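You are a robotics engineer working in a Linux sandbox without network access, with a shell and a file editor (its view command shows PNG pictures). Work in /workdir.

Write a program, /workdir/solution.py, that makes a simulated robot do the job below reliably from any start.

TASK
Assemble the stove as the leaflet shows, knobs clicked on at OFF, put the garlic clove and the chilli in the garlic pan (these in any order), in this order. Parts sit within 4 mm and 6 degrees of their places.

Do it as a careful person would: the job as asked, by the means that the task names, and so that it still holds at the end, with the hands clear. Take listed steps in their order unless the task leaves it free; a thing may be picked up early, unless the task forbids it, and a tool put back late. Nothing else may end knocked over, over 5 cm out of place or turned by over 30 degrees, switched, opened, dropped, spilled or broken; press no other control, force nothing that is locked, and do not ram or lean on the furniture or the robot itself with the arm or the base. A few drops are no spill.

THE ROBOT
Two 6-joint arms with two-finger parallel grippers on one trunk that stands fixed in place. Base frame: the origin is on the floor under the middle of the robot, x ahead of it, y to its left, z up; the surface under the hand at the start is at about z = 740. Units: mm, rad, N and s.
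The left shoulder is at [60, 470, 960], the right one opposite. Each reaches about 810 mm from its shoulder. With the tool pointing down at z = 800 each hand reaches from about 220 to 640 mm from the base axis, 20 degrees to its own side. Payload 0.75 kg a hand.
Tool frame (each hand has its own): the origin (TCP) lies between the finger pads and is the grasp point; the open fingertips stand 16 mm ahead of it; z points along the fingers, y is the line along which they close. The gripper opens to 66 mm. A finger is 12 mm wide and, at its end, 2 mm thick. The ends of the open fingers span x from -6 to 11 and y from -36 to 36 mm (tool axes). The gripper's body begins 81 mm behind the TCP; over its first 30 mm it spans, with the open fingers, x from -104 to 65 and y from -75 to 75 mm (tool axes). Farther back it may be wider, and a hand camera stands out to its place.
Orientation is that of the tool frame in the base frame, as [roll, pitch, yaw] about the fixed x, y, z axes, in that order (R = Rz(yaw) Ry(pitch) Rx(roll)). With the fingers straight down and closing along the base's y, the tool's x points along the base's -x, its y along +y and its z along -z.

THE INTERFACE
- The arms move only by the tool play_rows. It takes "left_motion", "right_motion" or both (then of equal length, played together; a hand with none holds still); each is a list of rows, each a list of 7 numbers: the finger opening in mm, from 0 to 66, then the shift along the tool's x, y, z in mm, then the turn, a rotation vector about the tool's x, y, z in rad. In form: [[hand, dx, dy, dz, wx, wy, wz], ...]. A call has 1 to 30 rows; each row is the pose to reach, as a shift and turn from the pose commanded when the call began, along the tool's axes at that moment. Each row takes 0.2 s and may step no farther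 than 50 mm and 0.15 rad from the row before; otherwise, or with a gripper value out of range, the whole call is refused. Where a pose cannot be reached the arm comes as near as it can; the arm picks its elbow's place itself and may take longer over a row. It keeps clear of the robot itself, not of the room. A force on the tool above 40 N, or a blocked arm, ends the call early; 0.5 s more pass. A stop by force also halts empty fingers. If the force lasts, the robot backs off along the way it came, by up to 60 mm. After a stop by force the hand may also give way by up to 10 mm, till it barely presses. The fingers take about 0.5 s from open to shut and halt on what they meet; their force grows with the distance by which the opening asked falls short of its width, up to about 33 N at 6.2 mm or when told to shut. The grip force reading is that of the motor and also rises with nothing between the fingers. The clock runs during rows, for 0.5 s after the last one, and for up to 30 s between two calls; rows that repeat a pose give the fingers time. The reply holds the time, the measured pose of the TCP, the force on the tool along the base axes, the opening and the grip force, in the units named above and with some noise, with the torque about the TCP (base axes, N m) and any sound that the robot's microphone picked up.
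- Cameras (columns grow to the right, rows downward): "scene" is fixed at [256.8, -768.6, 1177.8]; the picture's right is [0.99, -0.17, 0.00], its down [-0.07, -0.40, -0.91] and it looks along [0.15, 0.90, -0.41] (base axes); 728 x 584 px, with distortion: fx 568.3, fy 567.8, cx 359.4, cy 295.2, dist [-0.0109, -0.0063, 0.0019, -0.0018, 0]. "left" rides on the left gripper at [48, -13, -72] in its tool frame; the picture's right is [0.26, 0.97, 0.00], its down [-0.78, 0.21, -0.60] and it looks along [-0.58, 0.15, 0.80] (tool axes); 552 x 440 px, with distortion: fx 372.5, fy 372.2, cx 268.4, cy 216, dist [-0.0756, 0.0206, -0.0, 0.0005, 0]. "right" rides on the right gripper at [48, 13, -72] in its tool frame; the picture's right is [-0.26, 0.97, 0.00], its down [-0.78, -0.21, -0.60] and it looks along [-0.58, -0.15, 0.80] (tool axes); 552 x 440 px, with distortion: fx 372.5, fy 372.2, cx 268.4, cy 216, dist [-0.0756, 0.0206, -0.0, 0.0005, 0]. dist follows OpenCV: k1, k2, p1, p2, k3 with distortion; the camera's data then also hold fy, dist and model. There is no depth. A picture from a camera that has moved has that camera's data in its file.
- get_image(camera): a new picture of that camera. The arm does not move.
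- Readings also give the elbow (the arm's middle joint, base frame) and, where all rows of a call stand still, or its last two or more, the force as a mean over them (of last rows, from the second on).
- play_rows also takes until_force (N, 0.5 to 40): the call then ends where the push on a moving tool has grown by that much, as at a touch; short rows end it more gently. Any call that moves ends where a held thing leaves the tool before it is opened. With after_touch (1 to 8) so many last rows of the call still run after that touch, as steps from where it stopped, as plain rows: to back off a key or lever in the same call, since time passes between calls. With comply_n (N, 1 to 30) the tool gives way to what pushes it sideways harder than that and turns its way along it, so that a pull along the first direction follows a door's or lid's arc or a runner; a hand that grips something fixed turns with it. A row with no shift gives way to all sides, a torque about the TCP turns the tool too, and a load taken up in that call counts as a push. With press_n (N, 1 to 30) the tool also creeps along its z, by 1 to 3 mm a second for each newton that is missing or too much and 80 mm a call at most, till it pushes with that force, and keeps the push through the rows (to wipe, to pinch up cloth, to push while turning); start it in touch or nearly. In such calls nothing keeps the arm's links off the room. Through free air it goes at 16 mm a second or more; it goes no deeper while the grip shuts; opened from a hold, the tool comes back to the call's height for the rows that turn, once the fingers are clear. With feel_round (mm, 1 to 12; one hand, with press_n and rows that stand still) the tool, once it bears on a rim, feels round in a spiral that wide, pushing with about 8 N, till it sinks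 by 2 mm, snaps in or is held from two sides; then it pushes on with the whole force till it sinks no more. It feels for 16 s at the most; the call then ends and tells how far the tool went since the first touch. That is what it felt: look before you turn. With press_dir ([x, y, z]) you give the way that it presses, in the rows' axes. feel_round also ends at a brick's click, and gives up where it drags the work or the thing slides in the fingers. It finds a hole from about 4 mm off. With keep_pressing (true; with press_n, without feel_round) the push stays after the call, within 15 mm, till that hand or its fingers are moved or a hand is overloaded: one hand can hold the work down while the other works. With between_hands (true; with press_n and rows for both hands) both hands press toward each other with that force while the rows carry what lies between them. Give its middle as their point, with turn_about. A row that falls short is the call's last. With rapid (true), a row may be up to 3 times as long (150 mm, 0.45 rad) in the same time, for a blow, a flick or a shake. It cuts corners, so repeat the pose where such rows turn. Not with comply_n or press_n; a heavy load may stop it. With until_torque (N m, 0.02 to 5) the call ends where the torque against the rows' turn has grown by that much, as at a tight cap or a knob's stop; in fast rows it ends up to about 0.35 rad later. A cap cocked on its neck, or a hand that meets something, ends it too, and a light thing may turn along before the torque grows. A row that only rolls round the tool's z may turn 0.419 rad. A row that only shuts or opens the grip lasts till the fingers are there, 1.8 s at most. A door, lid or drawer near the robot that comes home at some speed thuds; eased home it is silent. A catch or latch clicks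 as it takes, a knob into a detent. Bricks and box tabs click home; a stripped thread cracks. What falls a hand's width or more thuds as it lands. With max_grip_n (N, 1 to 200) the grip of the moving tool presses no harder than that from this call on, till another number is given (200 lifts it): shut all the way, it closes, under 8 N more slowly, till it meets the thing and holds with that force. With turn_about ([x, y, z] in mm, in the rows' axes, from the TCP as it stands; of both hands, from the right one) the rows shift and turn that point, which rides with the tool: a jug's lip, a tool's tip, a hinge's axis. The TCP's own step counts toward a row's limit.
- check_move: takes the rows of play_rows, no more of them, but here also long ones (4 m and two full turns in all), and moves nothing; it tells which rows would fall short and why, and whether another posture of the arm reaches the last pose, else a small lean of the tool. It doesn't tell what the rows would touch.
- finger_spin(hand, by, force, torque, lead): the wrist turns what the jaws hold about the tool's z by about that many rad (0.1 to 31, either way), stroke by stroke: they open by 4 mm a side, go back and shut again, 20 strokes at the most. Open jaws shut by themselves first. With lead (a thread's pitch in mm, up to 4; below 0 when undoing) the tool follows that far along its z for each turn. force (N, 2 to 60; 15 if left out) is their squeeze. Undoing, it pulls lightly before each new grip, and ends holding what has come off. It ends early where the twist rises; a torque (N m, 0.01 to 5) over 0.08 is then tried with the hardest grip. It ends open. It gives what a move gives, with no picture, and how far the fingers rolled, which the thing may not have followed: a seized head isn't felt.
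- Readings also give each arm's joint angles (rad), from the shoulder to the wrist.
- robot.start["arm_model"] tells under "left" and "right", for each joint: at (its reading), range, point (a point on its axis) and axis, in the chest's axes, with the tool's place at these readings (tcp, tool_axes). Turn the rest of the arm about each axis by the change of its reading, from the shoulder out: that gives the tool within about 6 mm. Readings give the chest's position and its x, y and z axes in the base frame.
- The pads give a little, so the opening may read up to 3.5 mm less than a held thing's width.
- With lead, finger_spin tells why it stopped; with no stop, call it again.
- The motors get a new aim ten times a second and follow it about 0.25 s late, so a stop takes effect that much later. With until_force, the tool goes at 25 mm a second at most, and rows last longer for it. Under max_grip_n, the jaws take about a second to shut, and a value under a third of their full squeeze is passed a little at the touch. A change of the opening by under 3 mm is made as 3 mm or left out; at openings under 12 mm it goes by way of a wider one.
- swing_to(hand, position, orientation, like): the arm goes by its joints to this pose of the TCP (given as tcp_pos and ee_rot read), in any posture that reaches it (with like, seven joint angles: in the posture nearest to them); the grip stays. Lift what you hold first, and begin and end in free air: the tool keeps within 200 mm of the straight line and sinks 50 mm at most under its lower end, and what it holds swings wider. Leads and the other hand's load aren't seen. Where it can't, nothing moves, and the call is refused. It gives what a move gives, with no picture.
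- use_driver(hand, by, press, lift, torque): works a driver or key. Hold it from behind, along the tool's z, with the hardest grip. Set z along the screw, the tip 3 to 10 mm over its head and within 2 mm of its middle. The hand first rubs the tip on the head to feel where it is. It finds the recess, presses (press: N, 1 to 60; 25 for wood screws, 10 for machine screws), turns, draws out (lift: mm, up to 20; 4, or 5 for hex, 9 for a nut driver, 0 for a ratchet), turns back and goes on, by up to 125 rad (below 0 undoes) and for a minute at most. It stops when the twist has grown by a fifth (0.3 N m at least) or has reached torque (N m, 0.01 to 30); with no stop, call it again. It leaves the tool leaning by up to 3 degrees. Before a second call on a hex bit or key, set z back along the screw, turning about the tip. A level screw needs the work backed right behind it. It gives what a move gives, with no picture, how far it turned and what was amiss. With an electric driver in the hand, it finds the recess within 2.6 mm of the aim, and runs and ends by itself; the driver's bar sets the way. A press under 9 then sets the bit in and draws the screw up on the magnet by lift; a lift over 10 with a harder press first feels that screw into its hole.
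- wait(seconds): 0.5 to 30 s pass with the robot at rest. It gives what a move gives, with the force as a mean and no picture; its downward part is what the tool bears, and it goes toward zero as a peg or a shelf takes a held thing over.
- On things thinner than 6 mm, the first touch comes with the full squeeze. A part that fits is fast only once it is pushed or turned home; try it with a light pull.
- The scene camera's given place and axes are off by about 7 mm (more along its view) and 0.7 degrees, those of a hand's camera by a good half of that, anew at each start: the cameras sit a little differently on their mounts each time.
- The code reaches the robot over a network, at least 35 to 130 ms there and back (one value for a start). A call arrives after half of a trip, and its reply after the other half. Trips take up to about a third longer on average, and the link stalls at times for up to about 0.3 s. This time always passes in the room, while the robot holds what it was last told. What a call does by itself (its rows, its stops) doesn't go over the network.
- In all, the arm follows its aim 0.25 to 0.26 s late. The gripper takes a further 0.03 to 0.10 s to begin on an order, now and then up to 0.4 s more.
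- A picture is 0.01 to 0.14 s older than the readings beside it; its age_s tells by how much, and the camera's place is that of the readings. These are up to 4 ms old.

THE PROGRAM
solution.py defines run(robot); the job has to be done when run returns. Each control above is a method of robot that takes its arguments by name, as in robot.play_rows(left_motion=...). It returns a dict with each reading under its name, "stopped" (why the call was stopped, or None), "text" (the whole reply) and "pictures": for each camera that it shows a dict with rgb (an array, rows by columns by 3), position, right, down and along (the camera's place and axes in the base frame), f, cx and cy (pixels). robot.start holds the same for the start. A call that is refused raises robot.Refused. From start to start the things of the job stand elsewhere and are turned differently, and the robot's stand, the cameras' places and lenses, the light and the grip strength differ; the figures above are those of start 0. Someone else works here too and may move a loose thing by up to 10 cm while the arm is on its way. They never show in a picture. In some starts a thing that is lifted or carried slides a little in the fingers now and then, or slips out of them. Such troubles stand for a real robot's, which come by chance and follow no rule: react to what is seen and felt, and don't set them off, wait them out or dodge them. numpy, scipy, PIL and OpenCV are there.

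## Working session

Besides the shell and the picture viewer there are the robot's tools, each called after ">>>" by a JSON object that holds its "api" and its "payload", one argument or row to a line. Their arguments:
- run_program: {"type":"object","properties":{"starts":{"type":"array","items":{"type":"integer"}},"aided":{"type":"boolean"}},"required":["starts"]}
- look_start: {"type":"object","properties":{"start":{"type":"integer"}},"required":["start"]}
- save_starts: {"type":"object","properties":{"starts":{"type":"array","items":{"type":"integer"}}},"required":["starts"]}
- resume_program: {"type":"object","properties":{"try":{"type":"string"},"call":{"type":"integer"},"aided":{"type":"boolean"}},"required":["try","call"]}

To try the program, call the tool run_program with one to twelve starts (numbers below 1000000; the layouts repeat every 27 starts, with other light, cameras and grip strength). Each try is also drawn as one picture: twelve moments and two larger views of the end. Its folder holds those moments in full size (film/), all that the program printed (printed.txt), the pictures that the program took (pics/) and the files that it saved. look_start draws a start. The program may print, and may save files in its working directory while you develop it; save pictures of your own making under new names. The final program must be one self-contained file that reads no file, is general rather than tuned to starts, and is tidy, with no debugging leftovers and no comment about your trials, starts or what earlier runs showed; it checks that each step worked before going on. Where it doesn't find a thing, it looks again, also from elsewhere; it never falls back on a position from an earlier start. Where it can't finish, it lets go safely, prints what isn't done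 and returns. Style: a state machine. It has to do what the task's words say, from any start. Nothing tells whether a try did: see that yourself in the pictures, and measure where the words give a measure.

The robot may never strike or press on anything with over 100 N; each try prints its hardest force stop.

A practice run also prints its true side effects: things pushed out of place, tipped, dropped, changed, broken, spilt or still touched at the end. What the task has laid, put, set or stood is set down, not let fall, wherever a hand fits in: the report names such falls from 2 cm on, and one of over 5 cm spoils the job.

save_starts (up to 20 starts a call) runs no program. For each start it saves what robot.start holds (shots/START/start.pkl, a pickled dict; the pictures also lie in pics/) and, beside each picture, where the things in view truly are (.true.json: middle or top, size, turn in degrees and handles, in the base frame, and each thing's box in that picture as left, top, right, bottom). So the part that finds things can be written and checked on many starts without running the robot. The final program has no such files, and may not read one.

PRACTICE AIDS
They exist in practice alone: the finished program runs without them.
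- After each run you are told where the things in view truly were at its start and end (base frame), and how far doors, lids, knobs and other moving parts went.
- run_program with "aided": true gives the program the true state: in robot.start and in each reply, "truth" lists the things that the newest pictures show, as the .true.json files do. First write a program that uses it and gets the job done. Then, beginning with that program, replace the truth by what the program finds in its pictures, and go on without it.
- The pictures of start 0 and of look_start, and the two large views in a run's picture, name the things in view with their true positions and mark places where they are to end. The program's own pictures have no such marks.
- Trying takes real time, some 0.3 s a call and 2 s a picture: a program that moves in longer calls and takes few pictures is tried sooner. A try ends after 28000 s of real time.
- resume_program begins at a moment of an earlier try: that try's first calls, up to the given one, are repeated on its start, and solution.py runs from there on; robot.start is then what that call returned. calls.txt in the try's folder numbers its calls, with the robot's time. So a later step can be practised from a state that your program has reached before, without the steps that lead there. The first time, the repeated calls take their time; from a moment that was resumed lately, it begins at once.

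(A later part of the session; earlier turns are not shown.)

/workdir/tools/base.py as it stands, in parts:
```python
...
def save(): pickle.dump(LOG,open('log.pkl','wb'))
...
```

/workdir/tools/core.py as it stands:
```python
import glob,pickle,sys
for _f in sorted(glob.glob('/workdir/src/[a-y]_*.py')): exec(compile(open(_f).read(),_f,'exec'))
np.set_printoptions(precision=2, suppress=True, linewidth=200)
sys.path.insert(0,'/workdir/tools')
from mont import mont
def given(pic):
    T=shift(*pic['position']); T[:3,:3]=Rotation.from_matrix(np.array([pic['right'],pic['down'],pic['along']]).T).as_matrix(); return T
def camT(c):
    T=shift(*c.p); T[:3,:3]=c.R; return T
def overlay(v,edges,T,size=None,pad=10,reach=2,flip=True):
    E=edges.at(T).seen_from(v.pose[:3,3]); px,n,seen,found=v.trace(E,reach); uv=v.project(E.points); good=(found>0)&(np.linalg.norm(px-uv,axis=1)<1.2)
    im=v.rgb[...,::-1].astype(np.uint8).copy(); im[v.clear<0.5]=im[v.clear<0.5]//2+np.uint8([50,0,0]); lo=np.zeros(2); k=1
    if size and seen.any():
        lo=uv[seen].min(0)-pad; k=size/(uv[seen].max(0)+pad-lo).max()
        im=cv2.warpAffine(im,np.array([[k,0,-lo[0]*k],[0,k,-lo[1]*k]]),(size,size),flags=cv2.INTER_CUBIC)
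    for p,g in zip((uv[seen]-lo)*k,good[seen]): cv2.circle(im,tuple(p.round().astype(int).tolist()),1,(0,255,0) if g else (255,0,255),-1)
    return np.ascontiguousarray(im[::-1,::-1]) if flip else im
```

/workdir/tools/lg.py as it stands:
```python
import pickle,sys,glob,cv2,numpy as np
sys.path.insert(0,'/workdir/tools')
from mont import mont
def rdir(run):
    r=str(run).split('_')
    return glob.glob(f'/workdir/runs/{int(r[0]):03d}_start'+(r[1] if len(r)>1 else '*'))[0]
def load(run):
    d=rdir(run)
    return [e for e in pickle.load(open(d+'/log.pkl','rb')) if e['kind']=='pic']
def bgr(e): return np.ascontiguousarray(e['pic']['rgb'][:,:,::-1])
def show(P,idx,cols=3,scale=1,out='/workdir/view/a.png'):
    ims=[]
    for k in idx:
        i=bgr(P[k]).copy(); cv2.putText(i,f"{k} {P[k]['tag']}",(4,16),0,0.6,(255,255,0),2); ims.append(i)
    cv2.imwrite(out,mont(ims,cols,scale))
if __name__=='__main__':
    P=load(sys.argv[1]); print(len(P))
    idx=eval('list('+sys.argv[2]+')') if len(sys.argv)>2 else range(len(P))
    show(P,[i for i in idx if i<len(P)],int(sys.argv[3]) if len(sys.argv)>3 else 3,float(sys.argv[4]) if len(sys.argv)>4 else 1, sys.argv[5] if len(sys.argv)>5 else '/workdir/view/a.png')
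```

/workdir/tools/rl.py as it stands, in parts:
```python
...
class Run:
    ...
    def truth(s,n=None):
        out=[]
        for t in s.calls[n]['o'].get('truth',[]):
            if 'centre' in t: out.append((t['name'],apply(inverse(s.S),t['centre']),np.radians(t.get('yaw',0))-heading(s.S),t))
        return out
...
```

```bash
cd /workdir; cat src/f_scene.py src/h_plan.py
```

```text
# ---------------------------------------------------------------- what stands where, and ways round it

HAND_BODY = np.r_[box_points((-30, 0, 33), np.linspace(-78, 78, 9), (-76, -105)),
                  box_points((47, 68), (-28, 0, 28), (-70, -97)),
                  box_points((-112, -85, -55), (-30, 0, 30), (-95, -140)),
                  box_points((-35, 35), (-35, 35), (-140, -180, -220))]
FINGER_BODY = np.array([(-2, 1, 14), (8, 1, 14), (3, 3, 14), (-8, 2, 0), (12, 2, 0), (3, 10, 0), (-15, 3, -20),
                        (16, 3, -20), (3, 19, -20), (-24, 4, -42), (28, 4, -42), (-20, 27, -42), (26, 27, -42)], float)


class Scene:
    """The things seen so far, in the stove's frame."""

    BODY = Solid(TOP_Z - 2, half=(HALF_DEPTH, HALF_WIDTH))
    SPINDLE = Solid(TOP_Z + 11, 3, at=(SPINDLE_X, SIDE_Y))
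    PEDESTAL = Solid(868, half=(185, 900))
    LEAFLET_X, LEAFLET_LEAN = 400.0, 0.25

    def __init__(self):
        self.things, self.vacated = [], []
        self.to_base = np.eye(4)

    def add(self, new):
        """Takes a thing in unless a surer one holds its place."""
        rivals = [thing for thing in self.things if thing.clashes(new)]
        if all(thing.step is None and thing.rank() < new.rank() for thing in rivals):
            self.things = [thing for thing in self.things if thing not in rivals] + [new]

    def admits(self, new):
        """Whether the thing could be resting there, and isn't a known one of about its size."""
        alike = (thing for thing in self.things if 0.6 < thing.kind.radius / new.kind.radius < 1.7)
        return (TABLE_Z - 8 < new.bottom() < self.floor(new.middle()) + 35
                and all(np.linalg.norm(thing.middle() - new.middle()) > 17 for thing in alike))

    def clearings(self, thing):
        """Level spots with room for the thing: the stove's panel, then those that parts were taken from."""
        spots = [PANEL] + sorted(self.vacated, key=lambda spot: np.linalg.norm(spot - thing.middle()))
        return [spot for spot in spots if self.distance(circle(thing.kind.radius, 14) + spot, thing).min() > 8]

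    def floor(self, point):
        """The height of the table, the stove or the parts on it at this spot."""
        fitted = copy.copy(self)
        fitted.things = [thing for thing in self.things if thing.step and thing.step.done]
        column = np.array([(point[0], point[1], z) for z in np.arange(TABLE_Z, TABLE_Z + 160, 2.0)])
        return column[fitted.distance(column) <= 0, 2].max()

    def distance(self, points, but=None, closely=False):
        """How far each point is from the table, the stove and all known things but one."""
        folded = np.c_[points[:, 0], np.abs(points[:, 1]), points[:, 2]]
        in_well = np.linalg.norm(folded[:, :2] - [BURNER_X, SIDE_Y], axis=1) < 64
        distances = [points[:, 2] - TABLE_Z - 1, self.BODY.distance(points) + 24 * in_well,
                     self.SPINDLE.distance(folded), self.PEDESTAL.distance(apply(self.to_base, points)),
                     self.LEAFLET_X + self.LEAFLET_LEAN * (points[:, 2] - TABLE_Z) - points[:, 0]]
        low, high = points.min(0) - 40, points.max(0) + 40
        for thing in self.things:
            middle, size = thing.pose[:3, 3], thing.kind.radius + thing.kind.height
            if thing is not but and np.all(middle + size > low) and np.all(middle - size < high):
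                distances.append(thing.distance(points, closely))
        return np.min(distances, axis=0)

    def room(self, tools, points, but=None, closely=False):
        """The least room round these points of the tool frame at any of these poses."""
        return self.distance(np.concatenate([apply(tool, points) for tool in tools]), but, closely).min()


def fingers(opening):
    return np.concatenate(finger_pair(FINGER_BODY, opening))


def hand(opening):
    return np.r_[HAND_BODY, fingers(opening)]


def aimed(arm, target, distance, swing, pitch, row=-0.2):
    """Tool pose that shows the target from that far off, at that height in the picture."""
    toward = np.asarray(target) - arm.shoulder
    tool = turn(z=np.arctan2(toward[1], toward[0]) + swing) @ turn(y=-pitch) @ DOWN
    return moved(tool, target - apply(tool @ arm.calibration.mount, distance * unit(np.array([0, row, 1]))))


def viewpoint(arm, scene, target, distance, swing=0.0, pitch=-0.35, exposed=False):
    """The free and reachable pose for a look at the target that comes nearest to this swing and pitch.

    The elbow stays bent, as a stretched arm's readings are less true. If the target is to be exposed, nothing known
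    may stand in the line of sight.
    """
    choices = itertools.product((0, -0.4, 0.4, -0.8, 0.8), np.arange(-0.6, 0.95, 0.1), (1, 1.2, 1.45, 1.75, 0.85))
    for more, tilt, scale in sorted(choices, key=lambda c: abs(c[0]) + 1.5 * abs(c[1] - pitch) + 2 * abs(c[2] - 1)):
        pose = aimed(arm, target, distance * scale, swing + more, tilt)
        easy = arm.reaches(pose) and arm.joints_for(pose)[2] > BENT_ELBOW
        if easy and pose[2, 3] > TABLE_Z + 85 and scene.room([pose], hand(OPEN)) > 30:
            sight = np.linspace(target, (pose @ arm.calibration.mount)[:3, 3], 30)
            room = scene.distance(sight, closely=True)
            if not exposed or room[4:].min() > min(room[0], 14) - 2:
                return pose
    return None


def route(arm, scene, goal, load, caution):
    """Poses that lead to the goal: up as far as need be, across, with a load straight if that can be, and down.

    Room is left for the load to droop in the fingers; that and the clearance grow with the caution.
    """
    start, points, pace = arm.pose, hand(max(arm.width, arm.opening)), 0.6 if load else 1.0
    if load:
        corners = apply(load.pose, load.kind.corners)
        levers = np.linalg.norm((corners - start[:3, 3])[:, :2], axis=1)
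        corners[:, 2] -= 0.2 * levers * (caution + (not load.kind.hang))
        points = np.r_[points, apply(inverse(start), corners)]
    best, most = None, -np.inf
    for height in min(start[2, 3], goal[2, 3]) + np.arange(0, 260, 12):
        ends = [moved(pose, (0, 0, max(0.0, height - pose[2, 3]))) for pose in (start, goal)]
        first, last = arm.joints_near(ends[0], arm.joints), arm.joints_near(ends[1], arm.joints_for(goal))
        count = int(np.max(np.abs(last - first) / [0.07, 0.08, 0.1, 0.12, 0.12, 0.13]) / pace) + 2
        across = [arm.drift @ arm.calibration.tool(joints) for joints in np.linspace(first, last, count)]
        if load:
            line = np.linspace(across[0][:3, 3], across[-1][:3, 3], count)
            straight = [moved(pose, point - pose[:3, 3]) for pose, point in zip(across, line)]
            across = straight if all(map(arm.reaches, straight)) else across
        room = scene.room(across, points, load)
        if room > most:
            best, most = across, room
        if room >= 22 + 12 * caution:
            break
    return arm.line(start, best[0], 22 * pace)[:-1] + best + arm.line(best[-1], goal, 20 * pace)


# ---------------------------------------------------------------- the leaflet's steps, and who carries what

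class Place:
    """Where a part is set down. It engages from the height entry on; it is let go at the height gap, or in touch.

    The overlap is how far a finger then lies under it. Below the floor, opening fingers would catch on another part.
    """

    def __init__(self, pose, entry=0.0, gap=None, overlap=0.0, floor=0.0, clicks=False, tolerance=2.8, angle=0.075):
        self.pose, self.entry, self.gap, self.overlap, self.floor = pose, entry, gap, overlap, floor
        self.clicks, self.tolerance, self.angle, self.exact = clicks, tolerance, angle, tolerance < 10

    def equals(self, kind):
        """All poses of such a part that count as this one."""
        period = kind.period or ROUND[1]
        return [self.pose @ turn(z=yaw) for yaw in np.arange(0, 2 * np.pi - 0.01, period)]

    def seated(self, pose):
        """The pose of a thing that has come to rest here from about this one."""
        return upright(*pose[:2, 3], self.pose[2, 3], heading(pose))

    def misfit(self, thing):
        """How far the thing's foot, or the middle of its length, is off, as a share of what is allowed."""
        twist = wrap(heading(thing.pose) - heading(self.pose), thing.kind.period) if thing.kind.period else 0.0
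        offsets = apply(thing.pose - self.pose, [(0, 0, 0), (thing.kind.focus[0], 0, 0)])
        return max(np.hypot(*offsets.T[:2]).max() / self.tolerance, np.hypot(twist, lean(thing.pose)) / self.angle,
                   abs(offsets[0, 2]) / (3.2 if self.exact else self.tolerance))


class Step:
    """One part to be brought to one of its places, if need be by way of a depot that both arms reach."""

    def __init__(self, name, kind, places, depots=()):
        self.name, self.kind, self.places, self.depots = name, kind, places, depots
        self.thing, self.tries, self.nudges, self.picks = None, 0, 0, []
        self.done = self.confirmed = self.clicked = self.reviewed = False

    def covers(self, other):
        here, there = self.places[0].pose[:3, 3], other.places[0].pose[:3, 3]
        return np.hypot(*(here - there)[:2]) < 5 and self.kind.radius > other.kind.radius

    def misfit(self, thing):
        """The thing's misfit at the nearest place; what is allowed grows a little with each nudge that it needed."""
        return min(place.misfit(thing) for place in self.places) / min(1 + 0.05 * self.nudges, 1.35)


def loose(x, y, z, yaws=(0.0,), gap=None):
    return [Place(upright(x, y, z, yaw), gap=gap, tolerance=14.0, angle=np.inf) for yaw in yaws]


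def leaflet():
    """The steps in their order."""
    def burner(side, z, yaw=0.0):
        return upright(BURNER_X, side * SIDE_Y, z, yaw)

    sides = {LARGE: "large", SMALL: "small"}
    panel = loose(*PANEL)
    steps = [Step(f"drip bowl in the {name} well", BOWL, [Place(burner(side, BOWL_Z), 26, 13.5, 12, tolerance=3.3)],
                  loose(-32, -197, FRAME_Z)) for side, name in sides.items()]
    steps += [Step(f"{kind.name} on its jet", kind,
                   [Place(burner(side, HEAD_Z), TOP_Z - HEAD_Z, floor=BOWL_Z + 7, tolerance=6.0)], panel)
              for side, kind in ((LARGE, LARGE_HEAD), (SMALL, SMALL_HEAD))]
    steps += [Step(f"{kind.name} on its head", kind, [Place(burner(side, CAP_Z), 7, tolerance=4.0, angle=0.11)], panel)
              for side, kind in ((LARGE, LARGE_CAP), (SMALL, SMALL_CAP))]
    steps += [Step(f"pan support over the {name} burner", SUPPORT, [Place(burner(side, TOP_Z), 6, tolerance=3.3)])
              for side, name in sides.items()]
    steps += [Step(f"knob on the {name} burner's spindle", KNOB,
                   [Place(upright(SPINDLE_X, side * SIDE_Y, TOP_Z + 1), 10, clicks=True, tolerance=4.0)],
                   loose(-102, -200, TOP_Z, ROUND)) for side, name in sides.items()]
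    steps.append(Step("spoon in its rest", SPOON, [Place(upright(0, 0, TOP_Z + 1), 7)],
                      loose(-30, -178, GRATE_Z, [1.3])))
    steps.append(Step("pan on the small burner", PAN,
                      [Place(burner(SMALL, GRATE_Z, np.radians(-125)), 30, 0.5, tolerance=2.3)],
                      loose(BURNER_X, -SIDE_Y, GRATE_Z, ROUND)))
    steps += [Step(f"{kind.name} in the pan", kind,
                   [Place(burner(SMALL, GRATE_Z + 3, yaw) @ shift(0, aside), gap=4.0, tolerance=22.0, angle=np.inf)
                    for yaw in ROUND for aside in (-20, 20)], loose(-120, -185, TOP_Z, ROUND, gap=1.0))
              for kind in (GARLIC, CHILLI)]
    return steps


BACK, PUSH_GAPE = 45.0, 34.0
AWKWARD = 2.2
TWISTS = (0.0, 0.45, -0.45, 0.9, -0.9, 1.25, -1.25)


class Move:
    """An arm, its grasp in the thing's frame, and the place and pose that it brings the thing to.

    Fingers that come at the thing askew turn it by the twist as they close.
    """

    def __init__(self, cost, arm, grasp, place, goal, twist=0.0):
        self.cost, self.arm, self.grasp, self.place, self.goal = cost, arm, grasp, place, goal
        self.twist, self.pick = twist, turn(z=twist) @ grasp
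        self.pivot = apply(grasp, (0, 0, 5))
        self.across = unit(self.pivot * [-1, -1, 0])

    def droop(self, held):
        """By how much a thing that is held so has sunk on the side away from the pinch."""
        return np.arcsin((self.grasp @ held)[:3, 2] @ self.across)

    def drooping(self, held, droop):
        """The held pose after the thing has rocked on the pads to this droop."""
        return held @ rocked(self.pivot, self.across, droop - self.droop(held))


def effort(arm, scene, thing, pose, tool, twist=0.0):
    """How awkward this tool pose is, with the thing at that pose; infinite if the arm can't take it."""
    tools = [tool, tool @ shift(z=-BACK)]
    postures = np.array([arm.joints_for(each) for each in (tool, tools[-1], moved(tool, (0, 0, 60)))])
    if not all(within_limits(joints) for joints in postures) or np.ptp(postures[:, 5]) > 2:
        return np.inf
    there = Thing(thing.kind, pose)
    body = min(scene.room(tools, HAND_BODY, thing), there.distance(apply(tool, HAND_BODY)).min())
    way_in = [tool @ shift(z=-back) for back in (0, 7, 14, 25, BACK)]
    graze = -scene.room(way_in, fingers(thing.kind.opening(twist)), thing, True)
    if body < 7 or graze > 5:
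        return np.inf
    margin = np.minimum(postures - JOINT_LOW, JOINT_HIGH - postures).min()
    return (lean(tool @ DOWN) + 0.06 / (margin + 0.06) + 0.08 * np.abs(postures[0, [3, 5]]).sum() + 8 / body
            + (graze > 0) * (2 + graze))


def drawback(arm, kind, grasp):
    """What speaks against a grasp wherever it is used: a long lever, much droop or a poor view of the thing."""
    if kind.hang:
        return 3 * max(0, 0.5 - slope_of(grasp)) + 0.04 * max(0, 84 - (grasp @ arm.calibration.mount)[2, 3])
    return 0.01 * np.linalg.norm(grasp[:2, 3]) * (kind is SPOON)


def repetition(arm, tool, tried):
    """What speaks against a tool pose that is like those (arm, pose) pairs that have been tried before."""
    return 0.4 * sum(other is arm and np.abs(tool - pose)[:3, :3].max() < 0.25 for other, pose in tried)


def best_move(arm, scene, thing, start, places, tried=(), twist=0.0):
    """The least awkward way for this arm to bring the thing from start to one of the places, or None."""
    start = start @ turn(z=twist)
    picks = sorted((effort(arm, scene, thing, start, start @ grasp, twist) + drawback(arm, thing.kind, grasp)
                    + repetition(arm, start @ grasp, tried), k) for k, grasp in enumerate(thing.kind.grasps))
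    goals = [(place, goal) for place in places for goal in place.equals(thing.kind)
             if scene.room([goal], thing.kind.corners + [0, 0, 4], thing) > 0 or len(places) == 1]
    best = None
    for rank, (cost, k) in enumerate(picks):
        if cost == np.inf or best and (cost > best.cost - 0.2 or rank * len(goals) > 250):
            break
        grasp = thing.kind.grasps[k]
        posture, slant = arm.joints_for(start @ grasp), max(0, lean(grasp @ DOWN) - 0.2) * (not thing.kind.hang)
        for place, goal in goals:
            last = moved(goal, (0, 0, place.gap or 0))
            total = (cost + effort(arm, scene, thing, last, last @ grasp)
                     + 0.12 * np.abs(arm.joints_for(goal @ grasp) - posture)[3:].sum() + 3 * slant * place.exact)
            if total < (best.cost if best else np.inf):
                best = Move(total, arm, grasp, place, goal, twist)
    return best


def righting(arm, scene, thing, spots, tried):
    """The move by which this arm best turns a toppled thing toward upright and sets it on a spot, or None."""
    kind, options, best = thing.kind, [], None
    for tilt in np.arange(-np.pi, np.pi, 0.1):
        picks = []
        for way in ROUND:
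            tool = thing.pose @ upright(0, 0, kind.waist, way) @ pinch((0, 0, 0), 8, tilt)
            short = max(0, thing.bottom() + 0.5 - apply(tool, fingers(kind.gape))[:, 2].min()) / max(-tool[2, 2], 1e-3)
            if short < 8 and tool[2, 2] < -0.55:
                tool = tool @ shift(z=-short)
                picks.append((effort(arm, scene, thing, thing.pose, tool) + repetition(arm, tool, tried)
                              + 2 * slope_of(tool) + 0.05 * short, inverse(thing.pose) @ tool))
        if not picks:
            continue
        cost, grasp = min(picks, key=lambda pick: pick[0])
        for slant in np.arange(-1.4, 1.45, 0.1):
            pose = turn(y=slant) @ DOWN @ inverse(grasp)
            pose[:3, 3] -= np.r_[apply(pose, (0, 0, kind.waist))[:2], apply(pose, kind.corners)[:, 2].min()]
            options.append((cost + 2.5 * lean(pose) + 3 * (lean(pose) > kind.tipping), abs(slant), grasp, pose))
    for cost, slant, grasp, pose in sorted(options, key=lambda option: option[0] + option[1]):
        if cost + slant + 0.3 >= (best.cost if best else np.inf):
            break
        for spot, yaw in itertools.product(spots, ROUND[::2]):
            goal = upright(*spot, yaw) @ pose
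            may_roll_off = spot[2] == TOP_Z and lean(pose) > kind.tipping
            total = cost + effort(arm, scene, thing, goal, goal @ grasp) + may_roll_off
            if total < (best.cost if best else np.inf):
                best = Move(total, arm, grasp, Place(goal, tolerance=np.inf), goal)
    return best


def pan_push(arm, scene, pan, goal):
    """The first and last tool pose and the direction of a push toward the goal, on rim or handle; or None."""
    twist = wrap(heading(pan.pose) - heading(goal))
    offset = apply(inverse(goal), pan.pose[:3, 3])[:2]
    bearing = np.arctan2(offset[1], offset[0])
    touches = [(apply(turn(z=way), PAN.rim), way) for way in bearing + np.array([0, -0.4, 0.4]) if abs(wrap(way)) > 0.3]
    if abs(twist) * PAN.focus[0] > np.hypot(*offset):
        touches = [(HANDLE_SIDE * [1, np.sign(twist), 1], np.sign(twist) * np.pi / 2)] if abs(twist) < 0.4 else []
    for spot, way in touches:
        outward, pushes = turn(z=way)[:3, 0], []
        for grasp in pinches(spot - outward * PUSH_GAPE / 2, spot[2] - 4, (way - np.pi / 2, way + np.pi / 2), TILTS):
            start = moved(goal @ grasp, apply(pan.pose, spot + 4 * outward) - apply(goal, spot))
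            pushes.append((effort(arm, scene, pan, pan.pose, start), start, goal @ grasp))
        cost, start, end = min(pushes, key=lambda push: push[0])
        if cost < np.inf:
            return start, end, -goal[:3, :3] @ outward
    return None


def bowl_press(arm, scene, bowl, goal):
    """The same for a press with shut fingers on that side of a drip bowl's rim which rides up on the well's edge."""
    half = (bowl.pose - goal)[:3, 3] * [0.5, 0.5, 0]
    bearing, back = np.arctan2(half[1], half[0]), half + (7 + 2.8 * np.linalg.norm(half)) * UP
    spot = apply(upright(*goal[:3, 3], bearing), BOWL.rim) + half
    cost, end = min(((effort(arm, scene, bowl, bowl.pose, moved(tool, back)), tool)
                     for tool in pinches(spot, spot[2], bearing + ROUND[::4], TILTS)), key=lambda press: press[0])
    return (moved(end, back), end, -UP) if cost < np.inf else None


def cheapest(moves):
    return min(filter(None, moves), key=lambda move: move.cost, default=None)


def plan(arms, scene, step, thing):
    """The next move for the step, or None: straight to its place, to a depot or clearing from which the left arm
    goes on, or, for a light thing that is hemmed in, to any clearing."""
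    def move_to(places):
        return cheapest(best_move(arm, scene, thing, thing.pose, places, step.picks, twist) for arm in arms)

    def by_way_of(depot):
        move = move_to([depot])
        onward = move and best_move(arms[0], scene, thing, depot.pose, step.places)
        if onward:
            move.cost = max(move.cost, onward.cost) + 0.8
        return onward and move

    kind, spots = thing.kind, scene.clearings(thing)
    if kind.waist:
        return cheapest(righting(arm, scene, thing, spots[:4], step.picks) for arm in arms)
    yaws = ROUND[::2] if kind.period else [0.0]
    clearings = [place for spot in spots for place in loose(*spot, yaws, 1.0 if kind.light else None)
                 if place.misfit(thing) > 1 and kind.radius < 35]
    for twist in TWISTS if kind.light else TWISTS[:1]:
        best = move_to(step.places)
        for depots, bound in ((step.depots, AWKWARD), (clearings, 1.5 * AWKWARD)):
            if not best or best.cost > bound:
                best = cheapest([best] + [by_way_of(depot) for depot in depots if not best or depot.misfit(thing) > 1])
        best = best or kind.light and move_to(clearings)
        if best:
            return best
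    return None
```

```bash
cd /workdir; ls runs/052_start6 runs/052_start6/pics | head -30; ls runs/052_start6/pics | grep png | tail -70 | tr '\n' ' '; cat /tmp/sheet.py; cat tools/rl.py; cat dev/wedge.py | head -60
```

```text
runs/052_start6:
calls.txt
film
film.png
log.pkl
out.txt
pics
printed.txt
solution.py

runs/052_start6/pics:
000_left.json
000_left.png
000_right.json
000_right.png
000_scene.json
000_scene.png
005_left.json
005_left.png
008_left.json
008_left.png
011_left.json
011_left.png
013_left.json
013_left.png
016_left.json
016_left.png
019_left.json
019_left.png
023_left.json
603_right.png 613_right.png 627_left.png 637_left.png 639_left.png 651_left.png 653_left.png 655_left.png 657_left.png 665_left.png 671_left.png 674_left.png 676_left.png 678_left.png 680_left.png 682_left.png 684_left.png 686_left.png 689_left.png 691_left.png 693_left.png 695_left.png 697_left.png 699_left.png 701_left.png 704_left.png 707_left.png 709_left.png 711_left.png 713_left.png 716_right.png 720_right.png 723_left.png 725_left.png 727_left.png 731_right.png 736_left.png 739_left.png 741_left.png 743_left.png 745_left.png 747_left.png 749_left.png 752_left.png 754_left.png 756_left.png 759_left.png 761_left.png 764_left.png 767_right.png 770_left.png 773_right.png 776_left.png 779_right.png 782_right.png 785_left.png 788_right.png 791_left.png 793_left.png 795_left.png 798_right.png 800_right.png 803_left.png 807_right.png 809_right.png 812_left.png 814_left.png 816_left.png 818_left.png 820_scene.png import sys,glob
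from PIL import Image, ImageDraw
out,d,a,b=sys.argv[1],sys.argv[2],int(sys.argv[3]),int(sys.argv[4])
fs=sorted(glob.glob(d+'/pics/*.png'),key=lambda f:int(f.split('/')[-1].split('_')[0]))[a:b]
W,H,C=int(sys.argv[5]) if len(sys.argv)>5 else 200,0,0
H=W*440//552; C=2000//W
im=Image.new('RGB',(W*C,H*((len(fs)+C-1)//C)))
for i,f in enumerate(fs):
    p=Image.open(f).convert('RGB').resize((W,H))
    ImageDraw.Draw(p).text((3,3),f.split('/')[-1][:-4],fill=(0,255,255))
    im.paste(p,(i%C*W,i//C*H))
im.save(out); print(len(fs))
from core import *
import json
from lg import rdir
class Run:
    def __init__(s,name):
        s.dir=rdir(name); s.log=pickle.load(open(s.dir+'/log.pkl','rb')); s.start=int(s.dir.split('start')[1])
        s.calls={e['n']:e for e in s.log if e['t']=='call'}
        s.views={}
        for e in s.log:
            if e['t']=='view': s.views[(e['n'],e['side'])]=e
        from lay import truth
        s.t0=truth(s.start%27); b=s.t0['table stove body'][0]; s.S=upright(b[0],b[1],0,np.radians(b[3]+90))
    def pic(s,n,side):
        if n==0: f=f'{s.dir}/pics/000_{side}'
        else:
            fs=sorted((x for x in glob.glob(s.dir+'/pics/*.png') if not x.split('/')[-1].startswith('000_')),key=lambda x:int(x.split('/')[-1].split('_')[0])); ns=[k for k in sorted(s.calls) if s.calls[k]['name']=='get_image']
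            f=fs[ns.index(n)][:-4]; assert f.endswith(side)
        p=json.load(open(f+'.json')); p['rgb']=cv2.imread(f+'.png')[...,::-1].copy(); return p
    def view(s,n,side=None):
        side=side or s.calls[n]['kw']['camera']; e=s.views[(n,side)]; tool=e['pose']@inverse(e['mount'])
        v=View(s.pic(n,side),e['pose']).without(apply(tool,h) for h in finger_pair(FINGER_HULL,e['width'])); v.tool=tool; v.e=e; v.n=n; return v
    def truth(s,n=None):
        out=[]
        for t in s.calls[n]['o'].get('truth',[]):
            if 'centre' in t: out.append((t['name'],apply(inverse(s.S),t['centre']),np.radians(t.get('yaw',0))-heading(s.S),t))
        return out
def label(im,t):
    im=np.ascontiguousarray(im); cv2.putText(im,str(t),(4,14),0,0.5,(0,0,0),3); cv2.putText(im,str(t),(4,14),0,0.5,(255,255,0),1); return im
class Fake:
    def __init__(s,st): s.start=pickle.load(open(f'/workdir/shots/{st%27}/start.pkl','rb'))
def recal(r,side,verbose=False):
    a=Arm(Fake(r.start),side); ks=[k for k,s in sorted(r.views) if s==side and not r.views[(k,s)].get('tag')]
    if side=='left': ks=ks[:10]
    shots=[(r.pic(k,side),r.views[(k,side)]['joints']) for k in ks]
    a.calibration.origin=r.views[(ks[-1],side)]['foot']; a.calibration.adopt(a.calibration.errors); n=calibrate(a,shots); a.ks=ks; a.shots=shots
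    return a
def survey(name):
    import os
    r=Run(name); f=f'/workdir/view/cal_{name}.pkl'
    if not os.path.exists(f): pickle.dump({s:(lambda c:(c.origin,c.errors))(recal(r,s).calibration) for s in ('left','right')},open(f,'wb'))
    C=pickle.load(open(f,'rb')); out=[]
    for (n,side),e in sorted(r.views.items()):
        if e.get('tag'):
            a=Arm(Fake(r.start),side); a.calibration.origin=C[side][0]; a.calibration.adopt(C[side][1]); v=a.view(r.pic(n,side),e['joints']); v.n=n; v.side=side; out.append(v)
    return r,out
def tr(r):
    return [(k,apply(inverse(r.S),p[:3]),np.radians(p[3])-heading(r.S)) for k,l in r.t0.items() for p in l]
RESUME = {'left': ([[0.25551076014806723, -0.7759340483671686, -0.5767500360061487, 47.755121147719194], [0.9668060070404463, 0.2046779989624989, 0.15294790450090015, -12.139023098890846], [-0.0006294434573708325, -0.596685234713617, 0.8024751301290838, -72.93032649297038], [0.0, 0.0, 0.0, 1.0]], [[1.0, 0.0, 0.0, -447.5921882531607], [0.0, 1.0, 0.0, -262.4525399613485], [0.0, 0.0, 1.0, 0.0], [0.0, 0.0, 0.0, 1.0]], [4.515620236763347e-05, 0.00179420525470091, -0.003634657750463679, -0.048375313287400044, 0.01683696615586236, -0.0024837974350521794, -5.693473356024146e-23, -0.0004309614311149918, 1.6086924767372472e-05, 0.0011717647608450882, 0.00014122584212973192, -2.40270697986302e-22, -12.104757726128238, -20.27458123347954, -1.8095561958354345, 0.0009615534190870617, 0.0024405629840150798, -0.004509645579703315, 0.7463495528710985, 1.8012718025546022, -4.318468461142842, -0.0037712140799301542, 0.0007570096133144176, -0.0022888287594429978]), 'right': ([[-0.255959943010404, -0.7748021135076082, -0.5780710963871609, 49.23383471195427], [0.9666862098929371, -0.20608611435114305, -0.15181002955824727, 12.527115114659182],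 [-0.0015096943197526764, -0.597670643729296, 0.8017403086082612, -72.0119497476635], [0.0, 0.0, 0.0, 1.0]], [[0.9999868534043518, 0.004510798485778442, 0.002438383785244305, -464.1570809057005], [-0.004508451759419401, 0.9999893692799959, -0.0009670520817471858, -281.5232476523837], [-0.0024427200405350447, 0.0009560460326377496, 0.9999965595414751, -2.10903178855914], [0.0, 0.0, 0.0, 1.0]], [-2.9628631968810192e-06, -0.009274421913232887, -0.00837749326274502, 0.05205462580674468, -0.006251010278358495, -0.03202023081354102, -4.5091329037008984e-23, -1.2604364175832787e-05, 7.478849905456613e-05, -0.0003055743157497968, -0.0001245426868010824, -2.383701638576318e-22, 10.358605430420551, -0.14386508261148062, -0.4445890016460918, 0.003419243753977877, 0.004721867541827125, -0.00030438873828385544, -1.0710882696143171, -0.5400714058401141, -3.368795563939666, -0.006331687696701886, -0.003442303502375371, -0.0016477692728473937])}
STOVE_T.append(upright(460, 276, 0, np.radians(-1)))
Arm.given_mount = property(lambda self: np.array(RESUME[self.side][0]))
def _calibrate(self):
    for arm in self.arms:
        arm.calibration.origin = np.array(RESUME[arm.side][1]); arm.calibration.adopt(np.array(RESUME[arm.side][2]))
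    self.scene.to_base = inverse(self.arms[0].calibration.foot)
    for step in self.steps[:7]:
        step.thing = Thing(step.kind, step.places[0].pose.copy()); step.thing.step = step; step.done = step.reviewed = True
        self.scene.things.append(step.thing)
    for kind, x, y, z, a in [(GARLIC, 53.5, -503.3, 744, -22), (KNOB, -116.7, -560.2, 744, -39), (KNOB, -117, -495, 744, 26), (SPOON, 130.2, -565.8, 752.4, 0), (CHILLI, 139.4, -501.9, 744.5, 5), (SUPPORT, 148.1, 403.7, 741.5, 88), (PAN, 246.4, 31.5, 740.1, -89)]:
        self.scene.things.append(Thing(kind, upright(x, y, z, np.radians(a))))
    self.steps[7].reviewed = True; self.plan()
    self.source = self.step.thing.pose; self.arm.opening = 0.0
    if START == "SEEK":
        self.arm.opening = OPEN; self.step.thing.pose = upright(100, 0, 880, 0); return State.SEEK
    self.held = inverse(self.move.grasp)
    return State.RECOVER
Job.calibrate = _calibrate
START = "RECOVER"
def main(robot):
    job = Job(robot); job.steps = job.steps[:8]; job.run()
```

View /workdir/runs/052_start6/film.png

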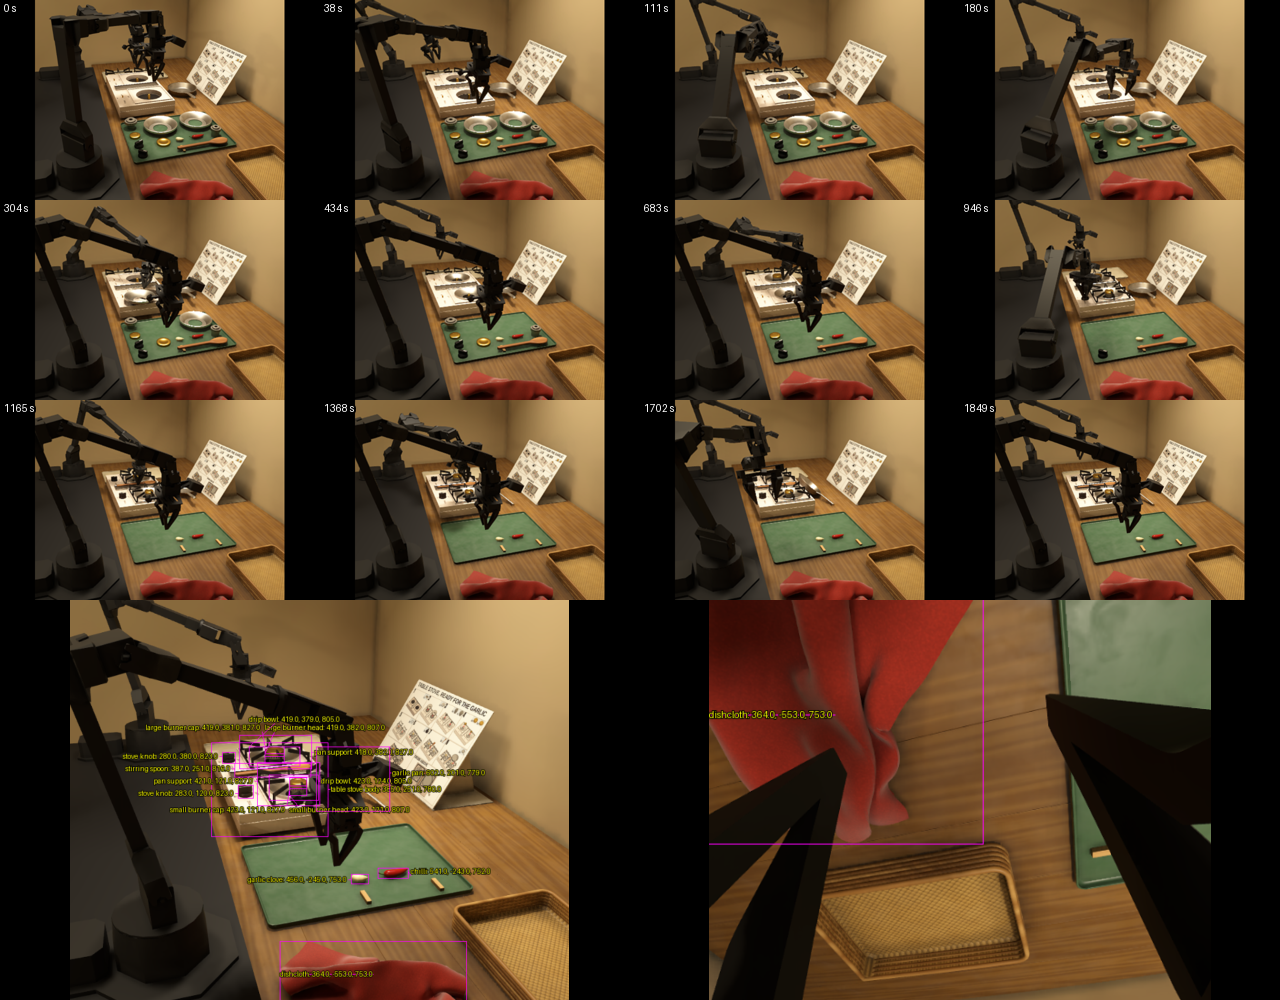

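```bash
cd /workdir; ls runs/052_start6/pics/*.png | wc -l; ls runs/052_start6/pics/*.png | sort -t/ -k4 -n | awk '{print NR-1, $0}' | tail -75 | head -12; N=$(ls runs/052_start6/pics/*.png | wc -l); python3 /tmp/sheet.py /tmp/s.png runs/052_start6 $((N-72)) $((N-36)) 330; tail -3 runs/052_start6/calls.txt; sed -n '603,620p' runs/052_start6/calls.txt | cut -c1-200
```

```text
186
111 runs/052_start6/pics/560_right.png
112 runs/052_start6/pics/573_left.png
113 runs/052_start6/pics/583_left.png
114 runs/052_start6/pics/586_left.png
115 runs/052_start6/pics/600_left.png
116 runs/052_start6/pics/603_right.png
117 runs/052_start6/pics/613_right.png
118 runs/052_start6/pics/627_left.png
119 runs/052_start6/pics/637_left.png
120 runs/052_start6/pics/639_left.png
121 runs/052_start6/pics/651_left.png
122 runs/052_start6/pics/653_left.png
36
758 1841.3 s get_image
759 1849.1 s play_rows
760 1849.2 s get_image
603 1183.2 s get_image
604 1191.7 s play_rows
605 1191.8 s get_image
606 1193.2 s play_rows
607 1194.2 s play_rows
608 1195.9 s play_rows
609 1196.9 s play_rows
610 1198.3 s play_rows
611 1200.2 s play_rows
612 1205.4 s play_rows
613 1205.6 s get_image
614 1211.3 s play_rows
615 1212.1 s swing_to
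616 1213.5 s play_rows
617 1215.6 s play_rows
618 1218.6 s play_rows
619 1218.8 s get_image
620 1230.9 s play_rows
```

View /tmp/s.png

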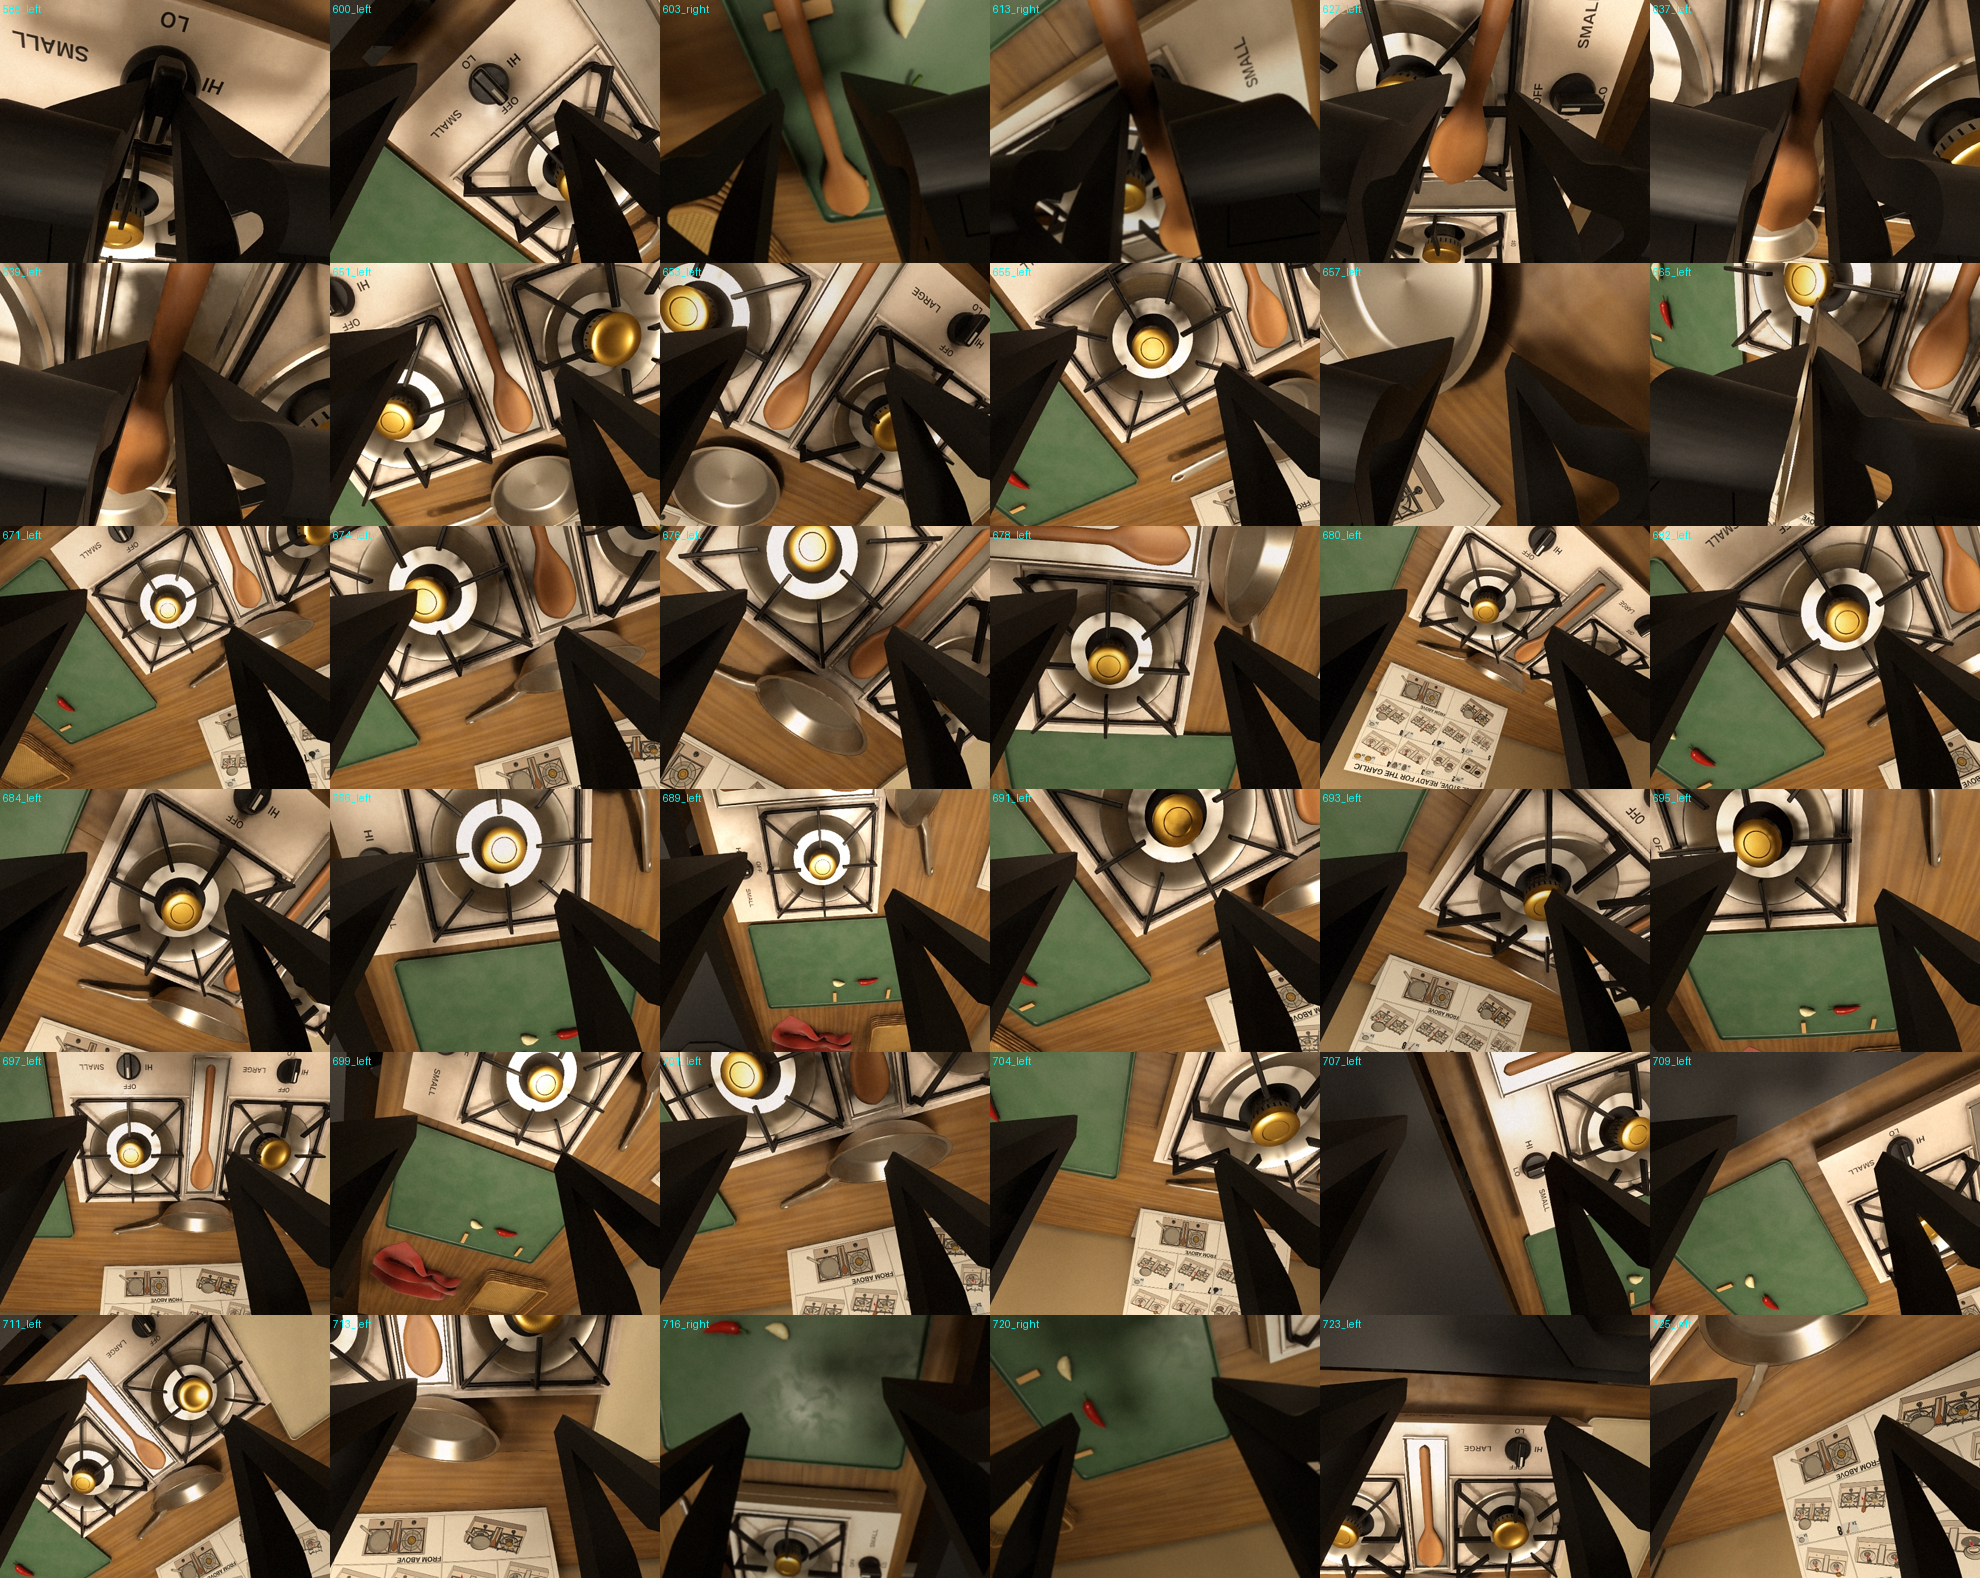

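```bash
cd /workdir; python3 - <<'E'
from PIL import Image
fs=['657_left','665_left','676_left','697_left','701_left','713_left']
im=Image.new('RGB',(552*3,880))
for i,f in enumerate(fs): im.paste(Image.open(f'runs/052_start6/pics/{f}.png').convert('RGB'),(i%3*552,i//3*440))
im.save('/tmp/s.png')
E
cd tools; python3 - <<'E'
from rl import *
r=Run('052_start6')
for n in range(603,622):
    c=r.calls[n]; o=c['o']
    print(n,c['name'],{k:(np.round(o[k],2).tolist() if k in o else None) for k in ('left_tcp_pos','left_gripper_width','left_contact_force')}, o.get('stopped'))
    for t in r.truth(n):
        if 'pan'==t[0][-3:]: print('    ',t[0],t[1].round(),round(np.degrees(t[2])),t[3])
E
```

```text
Traceback (most recent call last):
  File "<stdin>", line 2, in <module>
  File "/workdir/tools/rl.py", line 6, in __init__
    s.dir=rdir(name); s.log=pickle.load(open(s.dir+'/log.pkl','rb')); s.start=int(s.dir.split('start')[1])
          ~~~~^^^^^^
  File "/workdir/tools/lg.py", line 6, in rdir
    return glob.glob(f'/workdir/runs/{int(r[0]):03d}_start'+(r[1] if len(r)>1 else '*'))[0]
           ~~~~~~~~~~~~~~~~~~~~~~~~~~~~~~~~~~~~~~~~~~~~~~~~~~~~~~~~~~~~~~~~~~~~~~~~~~~~~^^^
IndexError: list index out of range
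```

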